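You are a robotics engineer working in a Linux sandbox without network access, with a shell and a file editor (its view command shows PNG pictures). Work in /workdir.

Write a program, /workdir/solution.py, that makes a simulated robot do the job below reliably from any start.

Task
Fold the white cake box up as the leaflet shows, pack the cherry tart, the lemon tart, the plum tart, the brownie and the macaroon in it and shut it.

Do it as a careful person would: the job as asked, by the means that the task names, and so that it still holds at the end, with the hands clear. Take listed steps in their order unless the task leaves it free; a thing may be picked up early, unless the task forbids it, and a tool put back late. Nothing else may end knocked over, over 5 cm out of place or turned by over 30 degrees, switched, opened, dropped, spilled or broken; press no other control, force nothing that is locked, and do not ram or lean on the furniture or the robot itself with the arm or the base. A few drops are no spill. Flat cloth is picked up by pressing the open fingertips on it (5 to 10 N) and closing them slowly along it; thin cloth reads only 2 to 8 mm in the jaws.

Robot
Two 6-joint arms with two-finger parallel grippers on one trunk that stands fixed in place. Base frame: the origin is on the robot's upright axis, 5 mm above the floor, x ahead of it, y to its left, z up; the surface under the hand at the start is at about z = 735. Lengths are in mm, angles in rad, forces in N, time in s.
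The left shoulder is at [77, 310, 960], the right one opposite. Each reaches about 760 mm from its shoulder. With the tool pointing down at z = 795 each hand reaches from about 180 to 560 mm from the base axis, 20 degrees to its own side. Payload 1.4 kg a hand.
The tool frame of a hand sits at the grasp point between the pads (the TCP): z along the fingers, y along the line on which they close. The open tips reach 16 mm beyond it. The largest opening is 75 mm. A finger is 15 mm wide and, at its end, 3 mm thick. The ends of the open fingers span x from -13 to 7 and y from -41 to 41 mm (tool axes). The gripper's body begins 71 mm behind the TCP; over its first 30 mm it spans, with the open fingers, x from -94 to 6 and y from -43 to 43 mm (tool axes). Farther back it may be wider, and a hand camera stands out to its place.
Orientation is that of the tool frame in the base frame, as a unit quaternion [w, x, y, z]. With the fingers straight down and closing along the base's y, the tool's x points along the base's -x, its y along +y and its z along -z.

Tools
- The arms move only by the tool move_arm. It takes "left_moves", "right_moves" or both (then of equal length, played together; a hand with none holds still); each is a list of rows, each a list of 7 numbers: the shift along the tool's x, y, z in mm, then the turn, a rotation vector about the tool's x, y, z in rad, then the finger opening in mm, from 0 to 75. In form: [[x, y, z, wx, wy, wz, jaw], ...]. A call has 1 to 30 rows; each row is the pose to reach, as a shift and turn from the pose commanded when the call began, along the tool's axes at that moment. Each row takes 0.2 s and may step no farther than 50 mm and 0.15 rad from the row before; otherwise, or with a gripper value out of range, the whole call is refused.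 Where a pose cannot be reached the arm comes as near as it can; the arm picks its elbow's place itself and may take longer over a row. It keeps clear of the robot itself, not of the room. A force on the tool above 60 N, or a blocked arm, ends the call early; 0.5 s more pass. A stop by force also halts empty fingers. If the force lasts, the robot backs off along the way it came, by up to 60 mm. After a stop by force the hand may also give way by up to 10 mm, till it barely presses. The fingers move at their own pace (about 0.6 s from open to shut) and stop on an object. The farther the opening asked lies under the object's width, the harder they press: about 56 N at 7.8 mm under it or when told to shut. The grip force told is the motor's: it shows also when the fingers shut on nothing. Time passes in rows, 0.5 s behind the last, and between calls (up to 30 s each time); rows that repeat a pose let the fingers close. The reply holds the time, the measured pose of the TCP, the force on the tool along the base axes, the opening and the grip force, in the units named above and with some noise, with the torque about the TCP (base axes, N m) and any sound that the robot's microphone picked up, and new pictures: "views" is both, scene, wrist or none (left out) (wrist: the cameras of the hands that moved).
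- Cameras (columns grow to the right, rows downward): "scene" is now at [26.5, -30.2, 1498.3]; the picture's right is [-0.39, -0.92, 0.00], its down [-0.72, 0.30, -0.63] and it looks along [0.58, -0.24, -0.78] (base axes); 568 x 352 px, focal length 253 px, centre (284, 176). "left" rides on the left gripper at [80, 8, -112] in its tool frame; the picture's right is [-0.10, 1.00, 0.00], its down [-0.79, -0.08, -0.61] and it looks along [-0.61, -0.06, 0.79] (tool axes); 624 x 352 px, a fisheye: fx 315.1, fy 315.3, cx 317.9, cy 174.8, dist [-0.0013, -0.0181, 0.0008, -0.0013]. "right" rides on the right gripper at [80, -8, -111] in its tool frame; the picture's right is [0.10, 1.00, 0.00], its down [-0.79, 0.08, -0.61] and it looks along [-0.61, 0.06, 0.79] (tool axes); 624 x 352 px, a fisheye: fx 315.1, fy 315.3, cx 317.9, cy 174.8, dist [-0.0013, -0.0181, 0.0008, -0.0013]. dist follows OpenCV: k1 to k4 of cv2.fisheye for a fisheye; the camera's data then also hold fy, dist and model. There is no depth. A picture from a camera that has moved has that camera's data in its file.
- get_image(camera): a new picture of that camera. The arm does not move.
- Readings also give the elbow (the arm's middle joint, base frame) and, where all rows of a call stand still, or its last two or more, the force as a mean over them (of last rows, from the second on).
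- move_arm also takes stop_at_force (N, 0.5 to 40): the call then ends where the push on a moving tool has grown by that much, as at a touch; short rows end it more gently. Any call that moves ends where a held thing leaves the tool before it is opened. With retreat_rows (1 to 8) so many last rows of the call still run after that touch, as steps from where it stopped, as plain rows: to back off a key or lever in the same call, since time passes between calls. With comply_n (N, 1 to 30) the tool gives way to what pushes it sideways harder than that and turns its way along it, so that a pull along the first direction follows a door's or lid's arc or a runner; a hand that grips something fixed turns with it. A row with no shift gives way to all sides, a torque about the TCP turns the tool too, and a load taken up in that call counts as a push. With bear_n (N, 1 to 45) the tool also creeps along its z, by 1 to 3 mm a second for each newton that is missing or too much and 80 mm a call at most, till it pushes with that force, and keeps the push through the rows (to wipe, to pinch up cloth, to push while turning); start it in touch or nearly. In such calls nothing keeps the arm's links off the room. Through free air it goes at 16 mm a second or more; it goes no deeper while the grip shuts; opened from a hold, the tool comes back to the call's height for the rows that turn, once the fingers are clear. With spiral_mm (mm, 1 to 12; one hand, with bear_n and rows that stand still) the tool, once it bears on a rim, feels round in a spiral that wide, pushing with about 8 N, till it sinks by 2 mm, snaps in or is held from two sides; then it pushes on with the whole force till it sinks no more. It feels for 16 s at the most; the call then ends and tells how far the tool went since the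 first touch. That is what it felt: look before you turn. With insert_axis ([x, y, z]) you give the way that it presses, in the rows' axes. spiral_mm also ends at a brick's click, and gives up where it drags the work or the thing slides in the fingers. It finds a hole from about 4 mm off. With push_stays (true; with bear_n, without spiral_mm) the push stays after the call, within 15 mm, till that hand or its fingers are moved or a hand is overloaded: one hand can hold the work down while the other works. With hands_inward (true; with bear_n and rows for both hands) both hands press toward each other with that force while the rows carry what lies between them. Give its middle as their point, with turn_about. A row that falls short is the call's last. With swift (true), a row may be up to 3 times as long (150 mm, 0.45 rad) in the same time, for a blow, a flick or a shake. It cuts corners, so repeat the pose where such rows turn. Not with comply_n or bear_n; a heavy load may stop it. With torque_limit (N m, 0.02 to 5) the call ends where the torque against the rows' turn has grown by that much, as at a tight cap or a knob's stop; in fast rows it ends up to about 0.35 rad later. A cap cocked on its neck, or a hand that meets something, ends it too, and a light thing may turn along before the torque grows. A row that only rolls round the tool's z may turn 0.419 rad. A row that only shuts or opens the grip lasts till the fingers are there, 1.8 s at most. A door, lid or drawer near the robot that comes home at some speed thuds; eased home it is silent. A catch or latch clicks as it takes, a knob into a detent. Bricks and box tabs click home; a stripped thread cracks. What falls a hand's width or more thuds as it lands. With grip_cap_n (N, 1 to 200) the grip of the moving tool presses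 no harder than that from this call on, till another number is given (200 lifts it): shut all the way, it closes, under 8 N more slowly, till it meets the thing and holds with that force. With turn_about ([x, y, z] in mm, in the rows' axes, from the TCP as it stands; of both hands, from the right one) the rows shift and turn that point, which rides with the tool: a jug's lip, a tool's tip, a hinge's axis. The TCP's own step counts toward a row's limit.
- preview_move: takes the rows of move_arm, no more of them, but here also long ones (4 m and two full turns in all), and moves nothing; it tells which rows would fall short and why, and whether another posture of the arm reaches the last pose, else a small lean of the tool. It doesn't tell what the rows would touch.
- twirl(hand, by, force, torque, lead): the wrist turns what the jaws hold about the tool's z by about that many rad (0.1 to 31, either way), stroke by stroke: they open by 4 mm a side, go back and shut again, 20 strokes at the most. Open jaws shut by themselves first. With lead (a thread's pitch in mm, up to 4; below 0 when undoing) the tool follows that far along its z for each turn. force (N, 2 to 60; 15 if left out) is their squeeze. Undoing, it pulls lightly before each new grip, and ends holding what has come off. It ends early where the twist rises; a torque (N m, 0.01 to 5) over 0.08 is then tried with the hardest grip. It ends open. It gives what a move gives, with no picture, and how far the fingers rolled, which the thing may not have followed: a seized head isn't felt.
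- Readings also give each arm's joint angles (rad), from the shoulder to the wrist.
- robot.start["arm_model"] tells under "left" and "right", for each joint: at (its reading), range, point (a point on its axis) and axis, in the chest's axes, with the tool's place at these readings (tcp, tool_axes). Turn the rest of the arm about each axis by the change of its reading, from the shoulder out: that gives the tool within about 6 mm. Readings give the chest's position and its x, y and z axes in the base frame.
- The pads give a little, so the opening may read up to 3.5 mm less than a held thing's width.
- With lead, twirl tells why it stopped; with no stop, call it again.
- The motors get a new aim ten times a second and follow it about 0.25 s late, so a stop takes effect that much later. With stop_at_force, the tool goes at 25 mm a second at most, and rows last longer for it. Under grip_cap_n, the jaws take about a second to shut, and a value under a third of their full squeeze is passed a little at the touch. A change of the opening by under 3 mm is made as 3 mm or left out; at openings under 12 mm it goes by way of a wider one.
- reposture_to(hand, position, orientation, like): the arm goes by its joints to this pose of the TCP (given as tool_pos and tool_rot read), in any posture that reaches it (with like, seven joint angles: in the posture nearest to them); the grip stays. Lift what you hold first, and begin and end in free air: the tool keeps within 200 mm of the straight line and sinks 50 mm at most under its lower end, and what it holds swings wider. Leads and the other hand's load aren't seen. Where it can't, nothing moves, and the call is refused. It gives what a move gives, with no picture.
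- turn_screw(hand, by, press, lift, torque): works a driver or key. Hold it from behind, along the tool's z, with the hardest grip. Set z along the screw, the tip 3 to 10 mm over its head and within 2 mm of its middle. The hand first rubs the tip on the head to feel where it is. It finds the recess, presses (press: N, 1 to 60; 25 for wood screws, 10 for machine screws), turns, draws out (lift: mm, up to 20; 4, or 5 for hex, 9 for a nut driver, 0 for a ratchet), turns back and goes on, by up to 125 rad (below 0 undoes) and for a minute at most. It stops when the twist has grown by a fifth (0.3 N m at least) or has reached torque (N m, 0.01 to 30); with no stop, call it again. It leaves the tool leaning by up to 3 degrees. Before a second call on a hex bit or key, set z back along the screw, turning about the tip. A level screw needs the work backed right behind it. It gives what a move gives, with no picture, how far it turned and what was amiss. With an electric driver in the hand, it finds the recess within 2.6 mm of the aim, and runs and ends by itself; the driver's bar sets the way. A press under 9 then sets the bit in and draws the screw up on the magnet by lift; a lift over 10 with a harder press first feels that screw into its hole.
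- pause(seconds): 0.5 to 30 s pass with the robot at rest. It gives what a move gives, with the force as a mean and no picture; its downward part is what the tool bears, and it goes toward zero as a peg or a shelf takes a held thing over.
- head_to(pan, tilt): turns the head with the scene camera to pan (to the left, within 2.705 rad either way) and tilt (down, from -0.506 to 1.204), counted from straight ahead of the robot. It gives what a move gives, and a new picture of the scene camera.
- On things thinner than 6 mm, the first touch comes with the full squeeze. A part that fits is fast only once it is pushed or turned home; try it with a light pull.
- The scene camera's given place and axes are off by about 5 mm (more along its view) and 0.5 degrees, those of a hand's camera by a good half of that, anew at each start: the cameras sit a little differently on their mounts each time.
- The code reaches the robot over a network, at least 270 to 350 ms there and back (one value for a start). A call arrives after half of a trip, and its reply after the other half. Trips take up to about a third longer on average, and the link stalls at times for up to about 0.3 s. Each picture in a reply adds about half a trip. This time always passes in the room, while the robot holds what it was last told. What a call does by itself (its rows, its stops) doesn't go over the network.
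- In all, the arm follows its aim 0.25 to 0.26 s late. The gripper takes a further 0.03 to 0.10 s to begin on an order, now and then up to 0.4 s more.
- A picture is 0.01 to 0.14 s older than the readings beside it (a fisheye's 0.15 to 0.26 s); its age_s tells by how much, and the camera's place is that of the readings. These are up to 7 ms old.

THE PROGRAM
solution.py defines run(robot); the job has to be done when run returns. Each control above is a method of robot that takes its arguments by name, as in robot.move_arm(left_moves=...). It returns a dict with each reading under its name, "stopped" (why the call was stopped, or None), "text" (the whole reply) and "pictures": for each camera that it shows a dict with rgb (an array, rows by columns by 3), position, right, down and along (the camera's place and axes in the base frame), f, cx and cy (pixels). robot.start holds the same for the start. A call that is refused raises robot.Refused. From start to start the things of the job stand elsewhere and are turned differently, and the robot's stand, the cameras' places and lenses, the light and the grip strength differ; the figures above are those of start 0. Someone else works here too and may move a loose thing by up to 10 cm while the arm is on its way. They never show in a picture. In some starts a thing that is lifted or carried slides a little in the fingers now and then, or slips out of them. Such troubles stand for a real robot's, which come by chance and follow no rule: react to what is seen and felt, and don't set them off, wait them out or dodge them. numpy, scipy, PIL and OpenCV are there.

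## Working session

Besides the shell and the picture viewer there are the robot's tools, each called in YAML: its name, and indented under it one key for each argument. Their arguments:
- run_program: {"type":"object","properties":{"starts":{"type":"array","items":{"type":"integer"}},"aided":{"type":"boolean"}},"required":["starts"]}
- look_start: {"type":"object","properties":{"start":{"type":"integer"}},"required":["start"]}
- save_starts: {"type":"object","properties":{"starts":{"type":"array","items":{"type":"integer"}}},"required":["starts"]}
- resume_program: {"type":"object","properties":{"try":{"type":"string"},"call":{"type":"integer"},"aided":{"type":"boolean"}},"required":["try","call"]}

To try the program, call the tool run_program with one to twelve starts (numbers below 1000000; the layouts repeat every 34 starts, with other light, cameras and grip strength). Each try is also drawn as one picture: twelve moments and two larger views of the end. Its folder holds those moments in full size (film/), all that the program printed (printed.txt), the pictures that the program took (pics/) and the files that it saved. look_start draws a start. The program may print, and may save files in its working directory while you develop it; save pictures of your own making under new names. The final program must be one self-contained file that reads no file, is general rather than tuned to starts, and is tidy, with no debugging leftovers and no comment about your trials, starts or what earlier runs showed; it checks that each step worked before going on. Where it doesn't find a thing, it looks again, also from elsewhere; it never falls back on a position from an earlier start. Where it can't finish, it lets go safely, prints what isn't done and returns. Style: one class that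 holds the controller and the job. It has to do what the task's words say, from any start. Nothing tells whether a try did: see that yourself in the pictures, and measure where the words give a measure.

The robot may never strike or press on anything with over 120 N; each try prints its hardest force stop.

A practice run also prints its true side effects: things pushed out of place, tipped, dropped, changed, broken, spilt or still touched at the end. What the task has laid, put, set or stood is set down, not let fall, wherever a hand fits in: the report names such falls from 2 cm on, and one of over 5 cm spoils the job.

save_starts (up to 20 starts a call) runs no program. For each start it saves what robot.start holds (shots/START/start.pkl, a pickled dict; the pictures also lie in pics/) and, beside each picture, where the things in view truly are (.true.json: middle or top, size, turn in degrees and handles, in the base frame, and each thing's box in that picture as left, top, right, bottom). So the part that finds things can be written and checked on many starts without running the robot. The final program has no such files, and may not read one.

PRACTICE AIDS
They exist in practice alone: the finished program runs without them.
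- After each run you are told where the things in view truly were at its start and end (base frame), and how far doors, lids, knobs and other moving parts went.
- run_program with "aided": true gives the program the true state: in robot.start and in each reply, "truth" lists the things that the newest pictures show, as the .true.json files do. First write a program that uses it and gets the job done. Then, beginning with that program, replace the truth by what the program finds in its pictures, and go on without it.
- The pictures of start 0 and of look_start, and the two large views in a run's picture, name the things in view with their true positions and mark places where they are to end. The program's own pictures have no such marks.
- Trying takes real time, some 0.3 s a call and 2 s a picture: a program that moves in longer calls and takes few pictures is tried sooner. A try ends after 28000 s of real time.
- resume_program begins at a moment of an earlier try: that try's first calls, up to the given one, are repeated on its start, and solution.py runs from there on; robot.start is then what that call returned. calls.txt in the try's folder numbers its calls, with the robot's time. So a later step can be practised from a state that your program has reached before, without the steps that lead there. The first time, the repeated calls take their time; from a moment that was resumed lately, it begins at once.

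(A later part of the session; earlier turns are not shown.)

```bash
cd /workdir; for n in 34 33 41; do W=330 dev/nt.sh 133_$n 8; done
```

```text
 12 BOARD [720.3 79.8] -> [683.7 91.5]
 12 {'che': array([-7., 10.]), 'lem': array([-6., 10.]), 'plu': array([-4., 11.]), 'bro': array([-4., 8.]), 'mac': array([-3., 10.])} {'che': [729.0, 155.0], 'lem': [718.0, 76.0], 'plu': [707.0, -3.0], 'bro': [650.0, 130.0], 'mac': [638.0, 41.0]}
 12 END t 61 cpu 10
 8 {'che': array([6., 3.]), 'lem': array([5., 4.]), 'plu': array([5., 2.]), 'bro': array([4., 3.]), 'mac': array([7., 4.])} {'che': [729.0, 100.0], 'lem': [651.0, 82.0], 'plu': [573.0, 64.0], 'bro': [677.0, 164.0], 'mac': [589.0, 144.0]}
 8 END t 40 cpu 8
 8 see 0.98 moved [1.3 4.9 -0.2] 
 8 {'che': array([8., 5.]), 'lem': array([9., 4.]), 'plu': array([10., 2.]), 'bro': array([11., 2.]), 'mac': array([10., 4.])} {'che': [716.0, 109.0], 'lem': [697.0, 31.0], 'plu': [679.0, -47.0], 'bro': [635.0, 91.0], 'mac': [615.0, 3.0]}
 8 END t 40 cpu 8
```

```bash
cd /workdir; python3 - <<'E'
p='dev/p5_plan.py'; s=open(p).read()
a=s.index("        goal = GRID[self.board][:, 0].mean() - NUDGE"); b=s.index("    def drag(self")
s=s[:a]+'''        far = any(min(np.linalg.norm((place[:3] - SHOULDER[hand])[:2]) for hand in HANDS) > FAR for place in self.loose.values())
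        if far and sample(depth(self.board), cells(self.box_points() - NUDGE)[None]).max() < -8:
            spots = np.insert(GRID[depth(self.board) > 18][::2], 2, self.x[2] + BOARD, 1)
            spots = spots[np.argsort(np.abs(spots[:, 1] - spots[:, 1].mean()) + spots[:, 0] / 2)[:60]]
            pastries = [self.pastry_points(*item) for item in self.loose.items()]
            self.draw(lambda: spots, NUDGE, np.vstack([self.scenery['standing'], *pastries]))
            self.park(*HANDS)
            self.take_stock(self.views(self.call('get_image', camera='scene')['pictures'])[0])

'''+s[b:]
open(p,'w').write(s)
E
sed -i 's/FAR, NUDGE = 670., 32./FAR, NUDGE = 670., np.array([-36., 0, 0])/' dev/p0_head.py
python3 - <<'E'
import re
p='/workdir/dev/rl.py'; s=open(p).read().replace("1[12][0-9]_start*'","'+sys.argv[1]+'_start*'"); open(p,'w').write(s)
E
python3 dev/rl.py 131; python3 dev/er.py 131; W=150 dev/nt.sh 131_34 116 131; grep 'ROLL THE' runs/131_start13/notes.txt runs/124_start16/notes.txt; cat runs/131_*/notes.txt runs/128_*/notes.txt | grep -o 'TABS.*)' | sort | uniq -c
```

```text
131_10 77w20g8>82w22g11>84w22g11 77w22g9>81w22g11>83w22g11 | [91,87,5,99,100,89,89] w 23.7
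131_11 50w43g9>78w22g10>81w22g13>83w22g10 76w21g8>82w24g9>83w22g9 | [89,87,5,101,102,88,88] w 24.1
131_12 76w17g11>82w21g11>84w21g10 76w21g9>80w24g8>82w23g12 | [91,82,8,107,108,88,88] w 24.2
131_15 74w12g6>80w14g7>83w14g7>84w14g6 80w14g7>84w14g7 | [85,91,5,92,92,89,89] w 22.4
131_19 47w36g8>79w18g16>87w14g8 42w32g16>76w23g12>80w24g9>83w23g13>83w23g8 | [84,94,4,89,90,89,89] w 24.3
131_3 76w19g9>82w20g9>84w21g9 75w21g8>81w24g12>83w22g11 | [91,81,11,106,104,88,88] w 22.4
131_33 79w13g8>84w14g8 77w14g7>83w14g7>86w13g6 | [87,90,4,94,93,88,88] w 25.2
131_34 78w20g9>83w22g8>84w22g8 78w14g6>82w22g10>84w22g9 | [95,64,8,133,124,81,77] w 36.4
131_36 77w14g6>83w14g6>85w13g6 79w13g7>83w14g7>84w13g6 | [88,89,5,95,97,89,89] w 23.8
131_41 78w13g7>93(83)w15g7 79w13g6>84w13g6>86w13g6 | [92,45,49,101,99,81,80] w 23.2
131_8 78w14g7>82w13g7>84w13g7 79w15g7>83w14g6>84w14g6 | [84,92,5,98,92,89,89] w 21.3
bearL r+1/0/20 91 91 90 90 89 91 90
bearL r+1/0/30 91 91
bearL r-1/0/20 90 89 92
bearR l-1/0/30 90
bearR r+1/0/10 92
bearR r+1/0/20 92 89 90 92 93 92 92
bearR r-1/0/20 90 91 90
fearL l+1/0/20 82
fearL l+1/0/30 80 78 79 78 79
fearL r+1/0/10 85 85
fearL r-1/0/30 78 75 86 85
fearR l-1/0/20 81 82 82 84 81 82 84 81
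fearR l-1/0/30 77 79 77 82
116 see 0.74 front=15 
117 bend front plan 68 jaw 45 w 52 g 9.1
118 see 0.79 front=26 
118 ROLL THE INNER WALL OVER AND LOCK ITS TABS (r+1/50/0 l+1/-45/12) room 5 cpu 1
121 bend front plan 84 jaw 52 w 52 g 0.0
122 see 0.73 top=68 ERR fearR 93/86 ERR sideL 83/73
123 [[-41, 44], [5, 0]] -44 F [1. 11. 20.] w 60.9 g 3.2 [95, 64, 8, 133, 124, 81, 77] [440.0, -251.0, 736.0] 0 tab -35.8/53.6
124 [[-49, 42], [-4, -2]] -45 F [2. 5. 18.] w 61.0 g 4.1 [94, 69, 9, 122, 127, 81, 79] [439.0, -261.0, 736.0] 0 tab -35.9/50.6
125 [[-45, 27], [-9, 12]] -24 F [1. 9. 36.] w 36.4 g 33.4 [93, 70, 14, 124, 130, 83, 82] [439.0, -261.0, 736.0] 0 tab -36.1/46.8
126 [[-46, 40], [1, -4]] -43 F [1. 8. 19.] w 61.7 g 2.7 [93, 77, 4, 121, 131, 84, 81] [440.0, -262.0, 736.0] 0 tab -36.4/48.5
127 [[-42, 27], [-11, 14]] -24 F [4. 6. 36.] w 31.8 g 30.7 [92, 76, 7, 121, 132, 84, 82] [440.0, -262.0, 736.0] 0 tab -36.7/47.5
128 [[-47, 40], [-2, -3]] -44 F [0. 6. 20.] w 59.5 g 3.9 [92, 78, 4, 120, 131, 84, 82] [440.0, -262.0, 736.0] 0 tab -36.7/48.1
129 [[-43, 27], [-11, 13]] -24 F [-2. 12. 36.] w 32.9 g 30.8 [92, 76, 8, 119, 132, 84, 82] [440.0, -262.0, 736.0] 0 tab -36.8/47.2
130 [[-49, 40], [-4, -3]] -44 F [1. 5. 18.] w 59.6 g 3.9 [92, 78, 4, 118, 131, 85, 82] [440.0, -262.0, 736.0] 0 tab -36.9/48.0
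131 FAIL the inner wall jams on the ears ['double_wall:1424', 'roll_down:1355']
runs/131_start13/notes.txt:121 ROLL THE INNER WALL OVER AND LOCK ITS TABS (r+1/-50/12 l+1/45/0) room 5 cpu 1
runs/131_start13/notes.txt:134 ROLL THE INNER WALL OVER AND LOCK ITS TABS (r+1/-50/12 l+1/45/0) room 4 cpu 1
runs/124_start16/notes.txt:124 ROLL THE INNER WALL OVER AND LOCK ITS TABS (r+1/-50/22 l+1/45/0) room 14 cpu 1
runs/124_start16/notes.txt:137 ROLL THE INNER WALL OVER AND LOCK ITS TABS (r+1/-50/22 l+1/45/0) room 16 cpu 1
     11 TABS (r+1/-50/12 l+1/45/0)
      2 TABS (r+1/-50/22 l+1/45/0)
      1 TABS (r+1/-50/22 l+1/45/12)
      6 TABS (r+1/50/0 l+1/-45/12)
     12 TABS (r+1/50/12 l+1/-45/24)
```

```bash
cd /workdir; sed -i 's/\[-50 \* np.sign(roller.along)\], (12, 0, 22))/[-50 * np.sign(roller.along)], (12, 22))/' dev/p4_fold.py; python3 - <<'E'
import sys; sys.path.insert(0,'dev')
from ov import *
L=load(runs('131_start13')[0]); s,r,e=at(L,126)
print(r['text'][:200])
s.__dict__.update({k:v for k,v in e['pre'].items() if k in('x','aim')}); s.goal={h:S.Way(*g) for h,g in e['pre']['goal'].items()}
above,level,_=s.roll_ways(S.Stance('left',1,45,0)); F=S.inverse(s.crease('front'))
T=s.forward('left',s.aim['left'])[0]
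for i,(w,m) in enumerate(zip(s.rows('left',[above]+level,60),e['args']['left_moves'])):
    print(i+1,S.apply(F@w.pose,S.TIP+[[0,w.jaw/2,0],[0,-w.jaw/2,0]])[:,1:].round().tolist(),(F[:3,:3]@w.push[:3]).round(),np.round(m,2).tolist())
E
W=200 dev/nt.sh 131_13 121 140
```

```text
t: 578.9
left_tool_pos: [441.9, -9.2, 784.0]
left_tool_rot: [0.023, -0.064, 0.863, -0.5]
left_ft_force: [3.6, -0.6, -0.5]
left_moment: [-0.05, 0.05, 0.01]
left_gripper_width: 56.8
left_grasp_force: 0.
1 [[61.0, 42.0], [27.0, 92.0]] [0. 0. 0.] [-1.56, -1.1, 5.19, -0.01, 0.0, 0.01, 60.0]
2 [[53.0, 34.0], [21.0, 85.0]] [0. 0. 0.] [5.05, 4.67, 15.18, 0.02, 0.02, -0.01, 60.0]
3 [[46.0, 26.0], [15.0, 78.0]] [0. 0. 0.] [5.19, 7.37, 24.95, 0.05, 0.02, -0.01, 60.0]
4 [[38.0, 18.0], [9.0, 70.0]] [0. 0. 0.] [3.48, 8.4, 34.66, 0.08, 0.02, -0.01, 60.0]
5 [[31.0, 10.0], [3.0, 63.0]] [0. 0. 0.] [1.93, 9.55, 44.4, 0.11, 0.02, -0.0, 60.0]
6 [[23.0, 8.0], [-5.0, 61.0]] [0. 0. 0.] [-2.1, 6.31, 52.97, 0.1, 0.0, 0.0, 60.0]
7 [[15.0, 6.0], [-13.0, 59.0]] [0. 0. 0.] [-1.8, 3.54, 60.88, 0.1, 0.0, 0.0, 60.0]
8 [[7.0, 3.0], [-21.0, 56.0]] [0. 0. 0.] [-1.49, 0.78, 68.8, 0.1, 0.0, 0.0, 60.0]
9 [[5.0, 3.0], [-23.0, 56.0]] [-0. -2. -4.] [5.5, 15.38, 79.76, 0.06, 0.0, -0.01, 60.0]
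10 [[3.0, 2.0], [-25.0, 55.0]] [-0. -5. -8.] [12.89, 30.66, 90.06, 0.01, 0.0, -0.02, 60.0]
11 [[3.0, 2.0], [-25.0, 55.0]] [  0. -12. -12.] [23.16, 28.62, 101.56, 0.01, 0.02, 0.01, 60.0]
12 [[3.0, 2.0], [-28.0, 52.0]] [  0. -12. -12.] [21.11, 17.96, 100.36, -0.04, 0.02, 0.04, 59.0]
13 [[3.0, 2.0], [-31.0, 49.0]] [  0. -12. -12.] [20.97, 13.71, 101.92, -0.08, 0.02, 0.05, 58.0]
14 [[2.0, 2.0], [-33.0, 46.0]] [  0. -12. -12.] [20.57, 9.16, 104.01, -0.12, 0.02, 0.06, 57.0]
15 [[2.0, 2.0], [-36.0, 45.0]] [  0. -12. -12.] [20.13, 4.12, 106.29, -0.16, 0.02, 0.07, 58.0]
16 [[2.0, 2.0], [-39.0, 43.0]] [  0. -12. -12.] [20.18, 1.01, 109.8, -0.19, 0.02, 0.07, 59.0]
17 [[2.0, 2.0], [-42.0, 42.0]] [  0. -12. -12.] [21.98, 4.01, 116.0, -0.23, 0.03, 0.07, 60.0]
18 [[2.0, 2.0], [-42.0, 42.0]] [  0.  -8. -20.] [28.22, 41.0, 112.57, -0.34, 0.03, 0.03, 60.0]
121 see 0.83 front=36 
121 ROLL THE INNER WALL OVER AND LOCK ITS TABS (r+1/-50/12 l+1/45/0) room 5 cpu 1
124 bend front plan 84 jaw 55 w 53 g 0.0
125 see 0.80 top=67 
126 !! stopped in row 14 (left hand): the force on the tool passed its limit at 60 level_inner_wall
126 FAIL a move ended early (stopped in row 14 (left hand): the force on the tool passed its limit at 60 N (the reading ['double_wall:1424', 'roll_down:1341', 'level_inner_wall:1329', 'move:467']
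133 see 0.86 front=52 inner=2 moved [-0.2 -12.6 -1.3] 
134 see 0.80 front=50 inner=1 
134 ROLL THE INNER WALL OVER AND LOCK ITS TABS (r+1/-50/12 l+1/45/0) room 4 cpu 1
137 bend front plan 84 jaw 60 w 59 g 0.1
138 see 0.83 top=67 
139 [[-43, 39], [1, -4]] -44 F [3. 5. 18.] w 59.2 g 0.0 [91, 82, 7, 106, 106, 88, 88] [406.0, -113.0, 747.0] 0 tab -37.1/42.7
140 [[-44, 38], [1, -4]] -44 F [3. 6. 19.] w 59.2 g 0.1 [90, 85, 6, 104, 104, 88, 88] [407.0, -114.0, 747.0] 0 tab -38.4/42.4
```

```bash
cd /workdir; W=150 dev/nt.sh 131_10 100 118;  W=150 dev/nt.sh 131_10 190 215; echo; W=150 dev/nt.sh 131_34 210 226; echo;  W=150 dev/nt.sh 131_8 156 172
```

```text
100 see 0.85 top=19 
101 bend top plan 71 jaw 47 w 54 g 9.2
102 see 0.85 top=27 
103 bend top plan 83 jaw 43 w 50 g 8.5
104 see 0.85 top=30 
105 bend top plan 89 jaw 40 w 47 g 7.6
106 see 0.87 top=39 
108 bend top plan 135 jaw 23 w 25 g 0.1
109 see 0.84 top=68 
109 FOLD THE FRONT WALL UP r+1/0/0 room 23 cpu 0
111 bend front plan 40 jaw 41 w 48 g 14.9
111 FAIL the right arm cannot reach a pose ['fold_flap:1190', 'unbend:2134', 'unbend:1174', 'move:440', 'aims:425']
114 see 0.80 front=18 moved [-1. -4.2 -0.2] 
115 see 0.79 front=17 ERR sideR 80/85
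115 FOLD THE FRONT WALL UP r+1/0/12 room 36 cpu 0
117 bend front plan 71 jaw 44 w 52 g 11.2
118 see 0.78 front=35 
118 ROLL THE INNER WALL OVER AND LOCK ITS TABS (r+1/-50/22 l+1/45/0) room 14 cpu 1
193 FOLD THE BACK WALL UP ((left -30 40 -120 30) (wingR r-1/9/-33)) room 20 cpu 5
196 see 0.65 
201 see 0.85 back=27 ERR flap 61/54
201 FAIL the back wall did not come up ['raise_back:1478']
207 see 0.78 back=26 ERR flap 61/54
208 see 0.86 back=26 
208 FOLD THE BACK WALL UP ((left -30 25 -120 38) (wingR r-1/9/-33)) room 21 cpu 0
211 see 0.71 

210 see 0.77 flap=61 
210 SLIDE [471. -247. 158.4] -> [475. -125. 201.]
210 grip (sideR r+1/0/0 0) 17 of 17
214 FOLD THE BACK WALL UP ((left -30 25 -90 38) (wingR r-1/30/-33)) room 14 cpu 5
219 !! stopped in row 13 (left hand): the arm was blocked (hand on something outsi hold_down
219 FAIL a move ended early (stopped in row 13 (left hand): the arm was blocked (hand on something outside); the comman ['raise_back:1470', 'hold_down
225 see 0.85 back=-0 
226 see 0.92 back=0 
226 FOLD THE BACK WALL UP ((left -30 25 -90 38) (wingR r-1/30/-33)) room 13 cpu 0

156 [[-35, 12], [0, 11]] -2 F [0. -2. -2.] w 31.8 g 1.3 [88, 90, 58, 89, 89, 90, 90] [403.0, -182.0, 751.0] 0 tab -58.0/8.3
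157 [[-34, 14], [0, 13]] -2 F [1. -4. -2.] w 31.8 g 0.0 [88, 90, 58, 89, 89, 90, 90] [403.0, -182.0, 751.0] 0 tab -57.6/8.7
158 [[-14, 13], [-3, 13]] -2 F [4. -5. 3.] w 8.7 g 54.3 [90, 70, 110, 90, 90, 88, 88] [405.0, -183.0, 751.0] 0 tab -80.2/3.3
159 !! heard: click, click squeeze_home
159 [[-14, 10], [-2, 11]] 1 F [-4. 5. 5.] w 9.6 g 5.1 [90, 80, 100, 90, 90, 88, 88] [405.0, -183.0, 751.0] 0 tab -80.2/2.2
160 see 0.89 front=89 inner=104 moved [1.7 -8.4 0.5] 
160 [[-28, 50], [49, 54]] 3 F [-3. 4. -2.] w 74.4 g 0.0 [89, 82, 97, 90, 90, 88, 88] [405.0, -183.0, 751.0] 0 tab -79.0/2.1
161 FAIL there is no clear way for the right hand ['double_wall:1426', 'lift_off:1217', 'park:604', 'travel:598', 'route:593']
166 see 0.88 front=89 inner=102 
167 see 0.73 front=88 inner=104 
167 SLIDE [401. -179.9 181.7] -> [475. -225. 161.]
167 grip (sideR r+1/0/0 0) 15 of 15
168 see 0.64 
171 see 0.63 
171 ROLL THE INNER WALL OVER AND LOCK ITS TABS (r+1/50/12 l+1/-45/24) room 14 cpu 31
172 see 0.54 
```

```bash
cd /workdir; python3 - <<'E'
p='dev/p4_fold.py'; s=open(p).read()
s=s.replace("at(TILT, 60, press=PRESS), at(0, 75, 75)]","at(TILT, 60, press=PRESS), at(0, 75, 90 if name == 'front' else 75)]")
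s=s.replace("""            self.squeeze_home(stance)
            self.lift_off""","""            self.squeeze_home(stance)
            self.park(roller.hand)
            self.lift_off""")
open(p,'w').write(s)
E
dev/mk.sh; W=300 dev/fk.sh 7 33 27 23
```

```text
== 7:  6 BOARD [658.8 37.7] -> [658.8 37.7]; 48 SLIDE [ 468.2 -308.7 159.5] -> [ 415. -125. 185.];207 SLIDE [ 415. -125. 185.] -> [ 415. -175. 193.];223 SLIDE [ 415. -175. 193.] -> [ 430. -100. 185.];328 END t 1052 cpu 48;
== 33:  8 BOARD [641.8 120. ] -> [641.8 120. ]; 80 SLIDE [ 476.4 -205.8 158. ] -> [ 430. -200. 161.];147 SLIDE [ 430. -200. 161.] -> [430. -75. 185.];215 SLIDE [430. -75. 185.] -> [ 385. -250. 177.];231 SLIDE [ 385. -250. 177.] -> [430. -75. 185.];331 END t 1057 cpu 48;
== 27:  50 SLIDE [489.3 1.1 217.9] -> [ 430. -100. 185.];133 SLIDE [ 430. -100. 185.] -> [535. 25. 153.];203 SLIDE [535. 25. 153.] -> [460. -25. 209.];219 SLIDE [460. -25. 209.] -> [430. -50. 185.];317 END t 1013 cpu 34;
== 23:  23 SLIDE [ 482.3 -277. 166. ] -> [ 415. -275. 185.];113 SLIDE [ 415. -275. 185.] -> [ 475. -200. 177.];168 SLIDE [ 475. -200. 177.] -> [ 430. -125. 177.];214 SLIDE [ 430. -125. 177.] -> [ 445. -150. 201.];231 SLIDE [ 445. -150. 201.] -> [ 445. -125. 185.];333 END t 1075 cpu 54;
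```

run_program:
  starts: [17,18,20,21,22,24,25,26,28,34,67,75]
  aided: true

```text
start 17: the program ran to its end; ended at 1327 s after 340 calls; force stops 0; side effects: none; picture: runs/134_start17/film.png
truly, at the start (base frame, mm): white cake box middle [407.0, -139.0, 737.0], turned -177.0 degrees; cherry tart middle [449.0, 129.0, 758.0], turned -96.0 degrees; white cake box inside top [407.0, -141.0, 738.0], turned -177.0 degrees; lemon tart middle [458.0, 208.0, 758.0], turned -59.0 degrees; plum tart middle [467.0, 288.0, 758.0], turned -22.0 degrees; brownie middle [527.0, 156.0, 759.0], turned -88.0 degrees; macaroon middle [537.0, 245.0, 760.0], turned -96.0 degrees; white cake box right front ear middle [284.0, -37.0, 737.0], turned to 0.0 degrees (shut 90.0, open 0.0); white cake box right side middle [290.0, -146.0, 737.0], turned to 0.0 degrees (shut 90.0, open 0.0); white cake box front wall middle [401.0, -32.0, 737.0], turned to -0.0 degrees (shut 90.0, open 0.0); white cake box wall top middle [400.0, -9.0, 737.0], turned to -0.0 degrees (shut 90.0, open 0.0); white cake box inner wall middle [398.0, 15.0, 737.0], turned to 0.0 degrees (shut 90.0, open 0.0); white cake box right back ear middle [296.0, -252.0, 737.0], turned to 0.0 degrees (shut 90.0, open 0.0); white cake box back wall middle [413.0, -247.0, 737.0], turned to -0.0 degrees (shut 90.0, open 0.0); white cake box left front ear middle [518.0, -24.0, 737.0], turned to 0.0 degrees (shut 90.0, open 0.0); white cake box left side middle [524.0, -133.0, 737.0], turned to 0.0 degrees (shut 90.0, open 0.0)
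truly, at the end (base frame, mm): white cake box middle [426.0, -72.0, 737.0], turned -176.0 degrees; white cake box inside top [426.0, -74.0, 738.0], turned -176.0 degrees; white cake box right back ear middle [359.0, -161.0, 757.0], turned to 89.3 degrees (shut 90.0, open 0.0); white cake box back wall middle [433.0, -159.0, 757.0], turned to 87.1 degrees (shut 90.0, open 0.0)
truly, parts that move: white cake box right front ear turns from 90 (shut) to 0 (open) degrees: 0 at the start, -15.1 to 148.5 on the way, 89.5 at the end; white cake box right side turns from 90 (shut) to 0 (open) degrees: 0 at the start, 0 to 141.6 on the way, 89.6 at the end; white cake box front wall turns from 90 (shut) to 0 (open) degrees: -0 at the start, -0.1 to 90.9 on the way, 89.3 at the end; white cake box wall top turns from 90 (shut) to 0 (open) degrees: -0 at the start, -0 to 121.8 on the way, 90.8 at the end; white cake box inner wall turns from 90 (shut) to 0 (open) degrees: 0 at the start, -0.7 to 110 on the way, 88.4 at the end; white cake box right back ear turns from 90 (shut) to 0 (open) degrees: 0 at the start, -15.1 to 172 on the way, 89.3 at the end; white cake box back wall turns from 90 (shut) to 0 (open) degrees: -0 at the start, -0.9 to 90.9 on the way, 87.1 at the end; white cake box left front ear turns from 90 (shut) to 0 (open) degrees: 0 at the start, -14.5 to 144.7 on the way, 89.5 at the end
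The box is folded, packed and shut.

start 18: the program ran to its end; ended at 694 s after 135 calls; force stops 0; side effects: none; picture: runs/134_start18/film.png
truly, at the start (base frame, mm): white cake box middle [329.0, -169.0, 743.0], turned -171.0 degrees; cherry tart middle [475.0, 95.0, 765.0], turned -101.0 degrees; white cake box inside top [330.0, -171.0, 745.0], turned -171.0 degrees; lemon tart middle [491.0, 173.0, 765.0], turned -64.0 degrees; plum tart middle [508.0, 251.0, 765.0], turned -27.0 degrees; brownie middle [556.0, 115.0, 766.0], turned -93.0 degrees; macaroon middle [574.0, 203.0, 766.0], turned -101.0 degrees; white cake box front wall middle [312.0, -63.0, 743.0], turned to -0.0 degrees (shut 90.0, open 0.0); white cake box wall top middle [308.0, -40.0, 743.0], turned to -0.0 degrees (shut 90.0, open 0.0); white cake box inner wall middle [304.0, -17.0, 743.0], turned to 0.0 degrees (shut 90.0, open 0.0); white cake box right front ear middle [196.0, -81.0, 743.0], turned to -0.0 degrees (shut 90.0, open 0.0); white cake box right side middle [214.0, -188.0, 743.0], turned to 0.0 degrees (shut 90.0, open 0.0); white cake box left front ear middle [427.0, -43.0, 743.0], turned to 0.0 degrees (shut 90.0, open 0.0); white cake box left side middle [445.0, -150.0, 743.0], turned to 0.0 degrees (shut 90.0, open 0.0); white cake box back wall middle [347.0, -275.0, 743.0], turned to -0.0 degrees (shut 90.0, open 0.0); white cake box right back ear middle [232.0, -293.0, 743.0], turned to 0.0 degrees (shut 90.0, open 0.0)
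truly, at the end (base frame, mm): white cake box middle [361.0, -123.0, 743.0], turned 176.0 degrees; cherry tart middle [475.0, 95.0, 765.0], turned -101.0 degrees; white cake box inside top [360.0, -125.0, 745.0], turned 176.0 degrees; lemon tart middle [491.0, 173.0, 765.0], turned -64.0 degrees; plum tart middle [508.0, 251.0, 765.0], turned -27.0 degrees; brownie middle [556.0, 115.0, 766.0], turned -93.0 degrees; macaroon middle [574.0, 203.0, 766.0], turned -101.0 degrees; white cake box lid flap middle [339.0, -430.0, 743.0], turned to 0.0 degrees (shut 90.0, open 0.0); white cake box right lid wing middle [238.0, -327.0, 743.0], turned to 0.0 degrees (shut 90.0, open 0.0); white cake box lid middle [346.0, -332.0, 743.0], turned to 0.0 degrees (shut 90.0, open 0.0); white cake box left lid wing middle [453.0, -343.0, 743.0], turned to 0.1 degrees (shut 90.0, open 0.0); white cake box right back ear middle [279.0, -201.0, 766.0], turned to 89.0 degrees (shut 90.0, open 0.0); white cake box back wall middle [353.0, -230.0, 743.0], turned to -0.0 degrees (shut 90.0, open 0.0); white cake box left back ear middle [430.0, -212.0, 767.0], turned to 89.4 degrees (shut 90.0, open 0.0); white cake box right side middle [262.0, -116.0, 764.0], turned to 82.6 degrees (shut 90.0, open 0.0)
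truly, parts that move: white cake box front wall turns from 90 (shut) to 0 (open) degrees: -0 at the start, -0.1 to 60 on the way, 28 at the end; white cake box wall top turns from 90 (shut) to 0 (open) degrees: -0 at the start, -0 to 122.8 on the way, 68.1 at the end; white cake box inner wall turns from 90 (shut) to 0 (open) degrees: 0 at the start, -1.2 to 14.2 on the way, 1.5 at the end; white cake box right front ear turns from 90 (shut) to 0 (open) degrees: -0 at the start, -20.3 to 147.5 on the way, 79.6 at the end; white cake box right side turns from 90 (shut) to 0 (open) degrees: 0 at the start, 0 to 145.3 on the way, 82.6 at the end; white cake box left front ear turns from 90 (shut) to 0 (open) degrees: 0 at the start, -18.6 to 148.6 on the way, 80.1 at the end; white cake box left side turns from 90 (shut) to 0 (open) degrees: 0 at the start, 0 to 144.5 on the way, 82.6 at the end; white cake box back wall turns from 90 (shut) to 0 (open) degrees: -0 at the start, -0.2 to 0.1 on the way, -0 at the end
Not done: roll the inner wall over and lock its tabs, fold the right wing in, fold the left wing in, fold the flap in, fold the back wall up, bring the box to where it can be shut, pack the cherry tart, pack the lemon tart, pack the plum tart, pack the brownie, pack the macaroon, shut the lid.

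start 20: the program ran to its end; ended at 1324 s after 363 calls; force stops 0; side effects: none; picture: runs/134_start20/film.png
truly, at the start (base frame, mm): white cake box middle [417.0, -49.0, 747.0], turned -174.0 degrees; cherry tart middle [408.0, 350.0, 768.0], turned 107.0 degrees; white cake box inside top [418.0, -50.0, 749.0], turned -174.0 degrees; lemon tart middle [430.0, 273.0, 768.0], turned 144.0 degrees; plum tart middle [453.0, 196.0, 768.0], turned -179.0 degrees; brownie middle [346.0, 294.0, 770.0], turned 115.0 degrees; macaroon middle [372.0, 208.0, 770.0], turned 107.0 degrees; white cake box right front ear middle [290.0, 47.0, 747.0], turned to 0.0 degrees (shut 90.0, open 0.0); white cake box right side middle [301.0, -61.0, 747.0], turned to 0.0 degrees (shut 90.0, open 0.0); white cake box front wall middle [406.0, 58.0, 747.0], turned to -0.0 degrees (shut 90.0, open 0.0); white cake box wall top middle [404.0, 82.0, 747.0], turned to -0.0 degrees (shut 90.0, open 0.0); white cake box right back ear middle [312.0, -167.0, 747.0], turned to 0.0 degrees (shut 90.0, open 0.0); cooling board middle [395.0, 262.0, 752.0], turned -163.0 degrees; white cake box inner wall middle [401.0, 105.0, 747.0], turned to 0.0 degrees (shut 90.0, open 0.0); white cake box back wall middle [429.0, -155.0, 747.0], turned to -0.0 degrees (shut 90.0, open 0.0); white cake box left front ear middle [522.0, 72.0, 747.0], turned to 0.0 degrees (shut 90.0, open 0.0)
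truly, at the end (base frame, mm): white cake box middle [420.0, -74.0, 747.0], turned -174.0 degrees; white cake box inside top [420.0, -76.0, 749.0], turned -174.0 degrees; cooling board middle [395.0, 262.0, 752.0], turned -163.0 degrees; white cake box right back ear middle [355.0, -164.0, 768.0], turned to 89.3 degrees (shut 90.0, open 0.0); white cake box back wall middle [429.0, -161.0, 768.0], turned to 87.0 degrees (shut 90.0, open 0.0)
truly, parts that move: white cake box right front ear turns from 90 (shut) to 0 (open) degrees: 0 at the start, -8.1 to 148.5 on the way, 89.5 at the end; white cake box right side turns from 90 (shut) to 0 (open) degrees: 0 at the start, 0 to 138.2 on the way, 89.6 at the end; white cake box front wall turns from 90 (shut) to 0 (open) degrees: -0 at the start, -0.1 to 89.5 on the way, 89.3 at the end; white cake box wall top turns from 90 (shut) to 0 (open) degrees: -0 at the start, -0 to 122.5 on the way, 91.4 at the end; white cake box right back ear turns from 90 (shut) to 0 (open) degrees: 0 at the start, -8 to 172 on the way, 89.3 at the end; white cake box inner wall turns from 90 (shut) to 0 (open) degrees: 0 at the start, -1.2 to 99.1 on the way, 87.6 at the end; white cake box back wall turns from 90 (shut) to 0 (open) degrees: -0 at the start, -0.1 to 90.7 on the way, 87 at the end; white cake box left front ear turns from 90 (shut) to 0 (open) degrees: 0 at the start, -9.7 to 148.9 on the way, 89.5 at the end
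The box is folded, packed and shut.

start 21: the program ran to its end; ended at 1215 s after 317 calls; force stops 0; side effects: brownie broken; picture: runs/134_start21/film.png
truly, at the start (base frame, mm): white cake box middle [526.0, -194.0, 732.0], turned 161.0 degrees; cherry tart middle [592.0, 184.0, 754.0], turned 26.0 degrees; white cake box inside top [525.0, -195.0, 734.0], turned 161.0 degrees; lemon tart middle [519.0, 151.0, 754.0], turned 63.0 degrees; plum tart middle [447.0, 117.0, 754.0], turned 100.0 degrees; brownie middle [528.0, 237.0, 755.0], turned 34.0 degrees; macaroon middle [446.0, 199.0, 755.0], turned 26.0 degrees; white cake box right side middle [415.0, -155.0, 732.0], turned to 0.0 degrees (shut 90.0, open 0.0); white cake box right front ear middle [451.0, -52.0, 732.0], turned to 0.0 degrees (shut 90.0, open 0.0); cooling board middle [503.0, 184.0, 737.0], turned 116.0 degrees; white cake box right back ear middle [380.0, -256.0, 732.0], turned to 0.0 degrees (shut 90.0, open 0.0); white cake box front wall middle [561.0, -92.0, 732.0], turned to -0.0 degrees (shut 90.0, open 0.0); white cake box wall top middle [569.0, -70.0, 732.0], turned to -0.0 degrees (shut 90.0, open 0.0); white cake box inner wall middle [576.0, -48.0, 732.0], turned to 0.0 degrees (shut 90.0, open 0.0); white cake box back wall middle [490.0, -295.0, 732.0], turned to -0.0 degrees (shut 90.0, open 0.0); white cake box right lid wing middle [354.0, -358.0, 732.0], turned to 0.0 degrees (shut 90.0, open 0.0)
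truly, at the end (base frame, mm): white cake box middle [422.0, -108.0, 732.0], turned -176.0 degrees; white cake box inside top [422.0, -109.0, 734.0], turned -176.0 degrees; white cake box back wall middle [428.0, -195.0, 753.0], turned to 87.1 degrees (shut 90.0, open 0.0); white cake box right lid wing middle [331.0, -118.0, 754.0], turned to 90.1 degrees (shut 90.0, open 0.0)
truly, parts that move: white cake box right side turns from 90 (shut) to 0 (open) degrees: 0 at the start, 0 to 143.8 on the way, 89.7 at the end; white cake box right front ear turns from 90 (shut) to 0 (open) degrees: 0 at the start, -21.7 to 147 on the way, 89.5 at the end; white cake box right back ear turns from 90 (shut) to 0 (open) degrees: 0 at the start, -21.7 to 172 on the way, 89.3 at the end; white cake box front wall turns from 90 (shut) to 0 (open) degrees: -0 at the start, -0.1 to 89.8 on the way, 89.3 at the end; white cake box wall top turns from 90 (shut) to 0 (open) degrees: -0 at the start, -0.1 to 130 on the way, 91.3 at the end; white cake box inner wall turns from 90 (shut) to 0 (open) degrees: 0 at the start, -0.9 to 108.8 on the way, 87.8 at the end; white cake box back wall turns from 90 (shut) to 0 (open) degrees: -0 at the start, -0.3 to 90.9 on the way, 87.1 at the end; white cake box right lid wing turns from 90 (shut) to 0 (open) degrees: 0 at the start, 0 to 162.8 on the way, 90.1 at the end
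The box is folded, packed and shut.

start 22: the program ran to its end; ended at 1555 s after 395 calls; force stops 0; side effects: none; picture: runs/134_start22/film.png
truly, at the start (base frame, mm): white cake box middle [452.0, 43.0, 740.0], turned 165.0 degrees; cherry tart middle [435.0, 278.0, 761.0], turned -17.0 degrees; white cake box inside top [452.0, 41.0, 741.0], turned 165.0 degrees; lemon tart middle [358.0, 302.0, 761.0], turned 20.0 degrees; plum tart middle [282.0, 326.0, 761.0], turned 57.0 degrees; brownie middle [423.0, 360.0, 762.0], turned -9.0 degrees; macaroon middle [337.0, 387.0, 763.0], turned -17.0 degrees; white cake box right side middle [339.0, 73.0, 740.0], turned to 0.0 degrees (shut 90.0, open 0.0); white cake box right back ear middle [312.0, -30.0, 740.0], turned to 0.0 degrees (shut 90.0, open 0.0); cooling board middle [369.0, 337.0, 744.0], turned 73.0 degrees; white cake box right front ear middle [367.0, 178.0, 740.0], turned to 0.0 degrees (shut 90.0, open 0.0); white cake box right lid wing middle [294.0, -135.0, 740.0], turned to 0.0 degrees (shut 90.0, open 0.0); white cake box back wall middle [425.0, -61.0, 740.0], turned to -0.0 degrees (shut 90.0, open 0.0); white cake box front wall middle [479.0, 147.0, 740.0], turned to -0.0 degrees (shut 90.0, open 0.0); white cake box lid middle [399.0, -159.0, 740.0], turned to 0.0 degrees (shut 90.0, open 0.0); white cake box wall top middle [485.0, 170.0, 740.0], turned to -0.0 degrees (shut 90.0, open 0.0)
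truly, at the end (base frame, mm): white cake box middle [423.0, -97.0, 740.0], turned -176.0 degrees; white cake box inside top [423.0, -99.0, 741.0], turned -176.0 degrees; cooling board middle [369.0, 334.0, 744.0], turned 72.0 degrees; white cake box back wall middle [429.0, -184.0, 760.0], turned to 87.1 degrees (shut 90.0, open 0.0); white cake box right lid wing middle [331.0, -108.0, 762.0], turned to 88.9 degrees (shut 90.0, open 0.0)
truly, parts that move: white cake box right side turns from 90 (shut) to 0 (open) degrees: 0 at the start, 0 to 142.7 on the way, 89.8 at the end; white cake box right back ear turns from 90 (shut) to 0 (open) degrees: 0 at the start, -18.4 to 172 on the way, 89.3 at the end; white cake box right front ear turns from 90 (shut) to 0 (open) degrees: 0 at the start, -18.4 to 152.5 on the way, 89.5 at the end; white cake box right lid wing turns from 90 (shut) to 0 (open) degrees: 0 at the start, 0 to 164.4 on the way, 88.9 at the end; white cake box back wall turns from 90 (shut) to 0 (open) degrees: -0 at the start, -1.3 to 90.9 on the way, 87.1 at the end; white cake box front wall turns from 90 (shut) to 0 (open) degrees: -0 at the start, -0.1 to 90.6 on the way, 89.4 at the end; white cake box lid turns from 90 (shut) to 0 (open) degrees: 0 at the start, -2.8 to 95.2 on the way, 95.2 at the end; white cake box wall top turns from 90 (shut) to 0 (open) degrees: -0 at the start, -0.1 to 129.3 on the way, 81.7 at the end
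The box is folded, packed and shut.

start 24: the program ran to its end; ended at 1270 s after 339 calls; force stops 0; side effects: none; picture: runs/134_start24/film.png
truly, at the start (base frame, mm): white cake box middle [458.0, -119.0, 751.0], turned 168.0 degrees; cherry tart middle [326.0, 176.0, 773.0], turned -88.0 degrees; white cake box inside top [458.0, -120.0, 753.0], turned 168.0 degrees; lemon tart middle [324.0, 256.0, 773.0], turned -51.0 degrees; plum tart middle [322.0, 336.0, 773.0], turned -14.0 degrees; brownie middle [400.0, 214.0, 774.0], turned -80.0 degrees; macaroon middle [398.0, 304.0, 774.0], turned -88.0 degrees; cooling board middle [361.0, 257.0, 756.0], turned 2.0 degrees; white cake box right front ear middle [367.0, 12.0, 751.0], turned to 0.0 degrees (shut 90.0, open 0.0); white cake box right side middle [344.0, -94.0, 751.0], turned to 0.0 degrees (shut 90.0, open 0.0); white cake box right back ear middle [322.0, -198.0, 751.0], turned to 0.0 degrees (shut 90.0, open 0.0); white cake box front wall middle [481.0, -14.0, 751.0], turned to -0.0 degrees (shut 90.0, open 0.0); white cake box wall top middle [486.0, 10.0, 751.0], turned to -0.0 degrees (shut 90.0, open 0.0); white cake box inner wall middle [490.0, 33.0, 751.0], turned to 0.0 degrees (shut 90.0, open 0.0); white cake box back wall middle [436.0, -223.0, 751.0], turned to -0.0 degrees (shut 90.0, open 0.0); white cake box right lid wing middle [309.0, -303.0, 751.0], turned to 0.0 degrees (shut 90.0, open 0.0)
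truly, at the end (base frame, mm): white cake box middle [408.0, -86.0, 751.0], turned -176.0 degrees; white cake box inside top [409.0, -88.0, 753.0], turned -176.0 degrees; cooling board middle [361.0, 257.0, 756.0], turned 2.0 degrees; white cake box right back ear middle [341.0, -174.0, 772.0], turned to 89.4 degrees (shut 90.0, open 0.0); white cake box back wall middle [415.0, -173.0, 772.0], turned to 88.2 degrees (shut 90.0, open 0.0); white cake box right lid wing middle [317.0, -97.0, 773.0], turned to 88.9 degrees (shut 90.0, open 0.0)
truly, parts that move: white cake box right front ear turns from 90 (shut) to 0 (open) degrees: 0 at the start, -20.5 to 148.2 on the way, 89.5 at the end; white cake box right side turns from 90 (shut) to 0 (open) degrees: 0 at the start, 0 to 143.4 on the way, 90 at the end; white cake box right back ear turns from 90 (shut) to 0 (open) degrees: 0 at the start, -20.5 to 172 on the way, 89.4 at the end; white cake box front wall turns from 90 (shut) to 0 (open) degrees: -0 at the start, -0.1 to 90.6 on the way, 89.3 at the end; white cake box wall top turns from 90 (shut) to 0 (open) degrees: -0 at the start, -0 to 124.5 on the way, 91 at the end; white cake box inner wall turns from 90 (shut) to 0 (open) degrees: 0 at the start, -1.1 to 103.3 on the way, 88.2 at the end; white cake box back wall turns from 90 (shut) to 0 (open) degrees: -0 at the start, -0.1 to 90.8 on the way, 88.2 at the end; white cake box right lid wing turns from 90 (shut) to 0 (open) degrees: 0 at the start, 0 to 165 on the way, 88.9 at the end
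The box is folded, packed and shut.

start 25: the program ran to its end; ended at 1197 s after 307 calls; force stops 0; side effects: none; picture: runs/134_start25/film.png
truly, at the start (base frame, mm): white cake box middle [487.0, -136.0, 745.0], turned 157.0 degrees; cherry tart middle [609.0, 199.0, 767.0], turned 9.0 degrees; white cake box inside top [486.0, -137.0, 747.0], turned 157.0 degrees; lemon tart middle [530.0, 187.0, 767.0], turned 46.0 degrees; plum tart middle [451.0, 175.0, 767.0], turned 83.0 degrees; brownie middle [563.0, 267.0, 768.0], turned 17.0 degrees; macaroon middle [474.0, 254.0, 768.0], turned 9.0 degrees; white cake box right side middle [379.0, -90.0, 745.0], turned to 0.0 degrees (shut 90.0, open 0.0); white cake box right back ear middle [338.0, -189.0, 745.0], turned to 0.0 degrees (shut 90.0, open 0.0); white cake box right front ear middle [421.0, 10.0, 745.0], turned to 0.0 degrees (shut 90.0, open 0.0); white cake box back wall middle [446.0, -235.0, 745.0], turned to -0.0 degrees (shut 90.0, open 0.0); white cake box right lid wing middle [306.0, -290.0, 745.0], turned to 0.0 degrees (shut 90.0, open 0.0); white cake box front wall middle [528.0, -37.0, 745.0], turned to -0.0 degrees (shut 90.0, open 0.0); cooling board middle [524.0, 224.0, 750.0], turned 99.0 degrees; white cake box lid middle [407.0, -329.0, 745.0], turned to 0.0 degrees (shut 90.0, open 0.0); white cake box wall top middle [538.0, -15.0, 745.0], turned to -0.0 degrees (shut 90.0, open 0.0)
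truly, at the end (base frame, mm): white cake box middle [434.0, -104.0, 745.0], turned -175.0 degrees; white cake box inside top [434.0, -106.0, 747.0], turned -175.0 degrees; white cake box right back ear middle [369.0, -194.0, 766.0], turned to 89.3 degrees (shut 90.0, open 0.0); white cake box back wall middle [442.0, -191.0, 766.0], turned to 87.1 degrees (shut 90.0, open 0.0); white cake box right lid wing middle [343.0, -117.0, 767.0], turned to 90.2 degrees (shut 90.0, open 0.0); white cake box right side middle [338.0, -113.0, 766.0], turned to 89.5 degrees (shut 90.0, open 0.0); cooling board middle [524.0, 224.0, 750.0], turned 99.0 degrees
truly, parts that move: white cake box right side turns from 90 (shut) to 0 (open) degrees: 0 at the start, 0 to 147.1 on the way, 89.5 at the end; white cake box right back ear turns from 90 (shut) to 0 (open) degrees: 0 at the start, -25.5 to 172 on the way, 89.3 at the end; white cake box right front ear turns from 90 (shut) to 0 (open) degrees: 0 at the start, -25.2 to 145.8 on the way, 89.5 at the end; white cake box back wall turns from 90 (shut) to 0 (open) degrees: -0 at the start, -0.1 to 90.7 on the way, 87.1 at the end; white cake box right lid wing turns from 90 (shut) to 0 (open) degrees: 0 at the start, 0 to 164.6 on the way, 90.2 at the end; white cake box front wall turns from 90 (shut) to 0 (open) degrees: -0 at the start, -0.1 to 91.1 on the way, 89.3 at the end; white cake box lid turns from 90 (shut) to 0 (open) degrees: 0 at the start, -1.7 to 95.2 on the way, 95.2 at the end; white cake box wall top turns from 90 (shut) to 0 (open) degrees: -0 at the start, -0.1 to 125.7 on the way, 91.5 at the end
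The box is folded, packed and shut.

start 26: the program ran to its end; ended at 1409 s after 353 calls; force stops 0; side effects: brownie broken; picture: runs/134_start26/film.png
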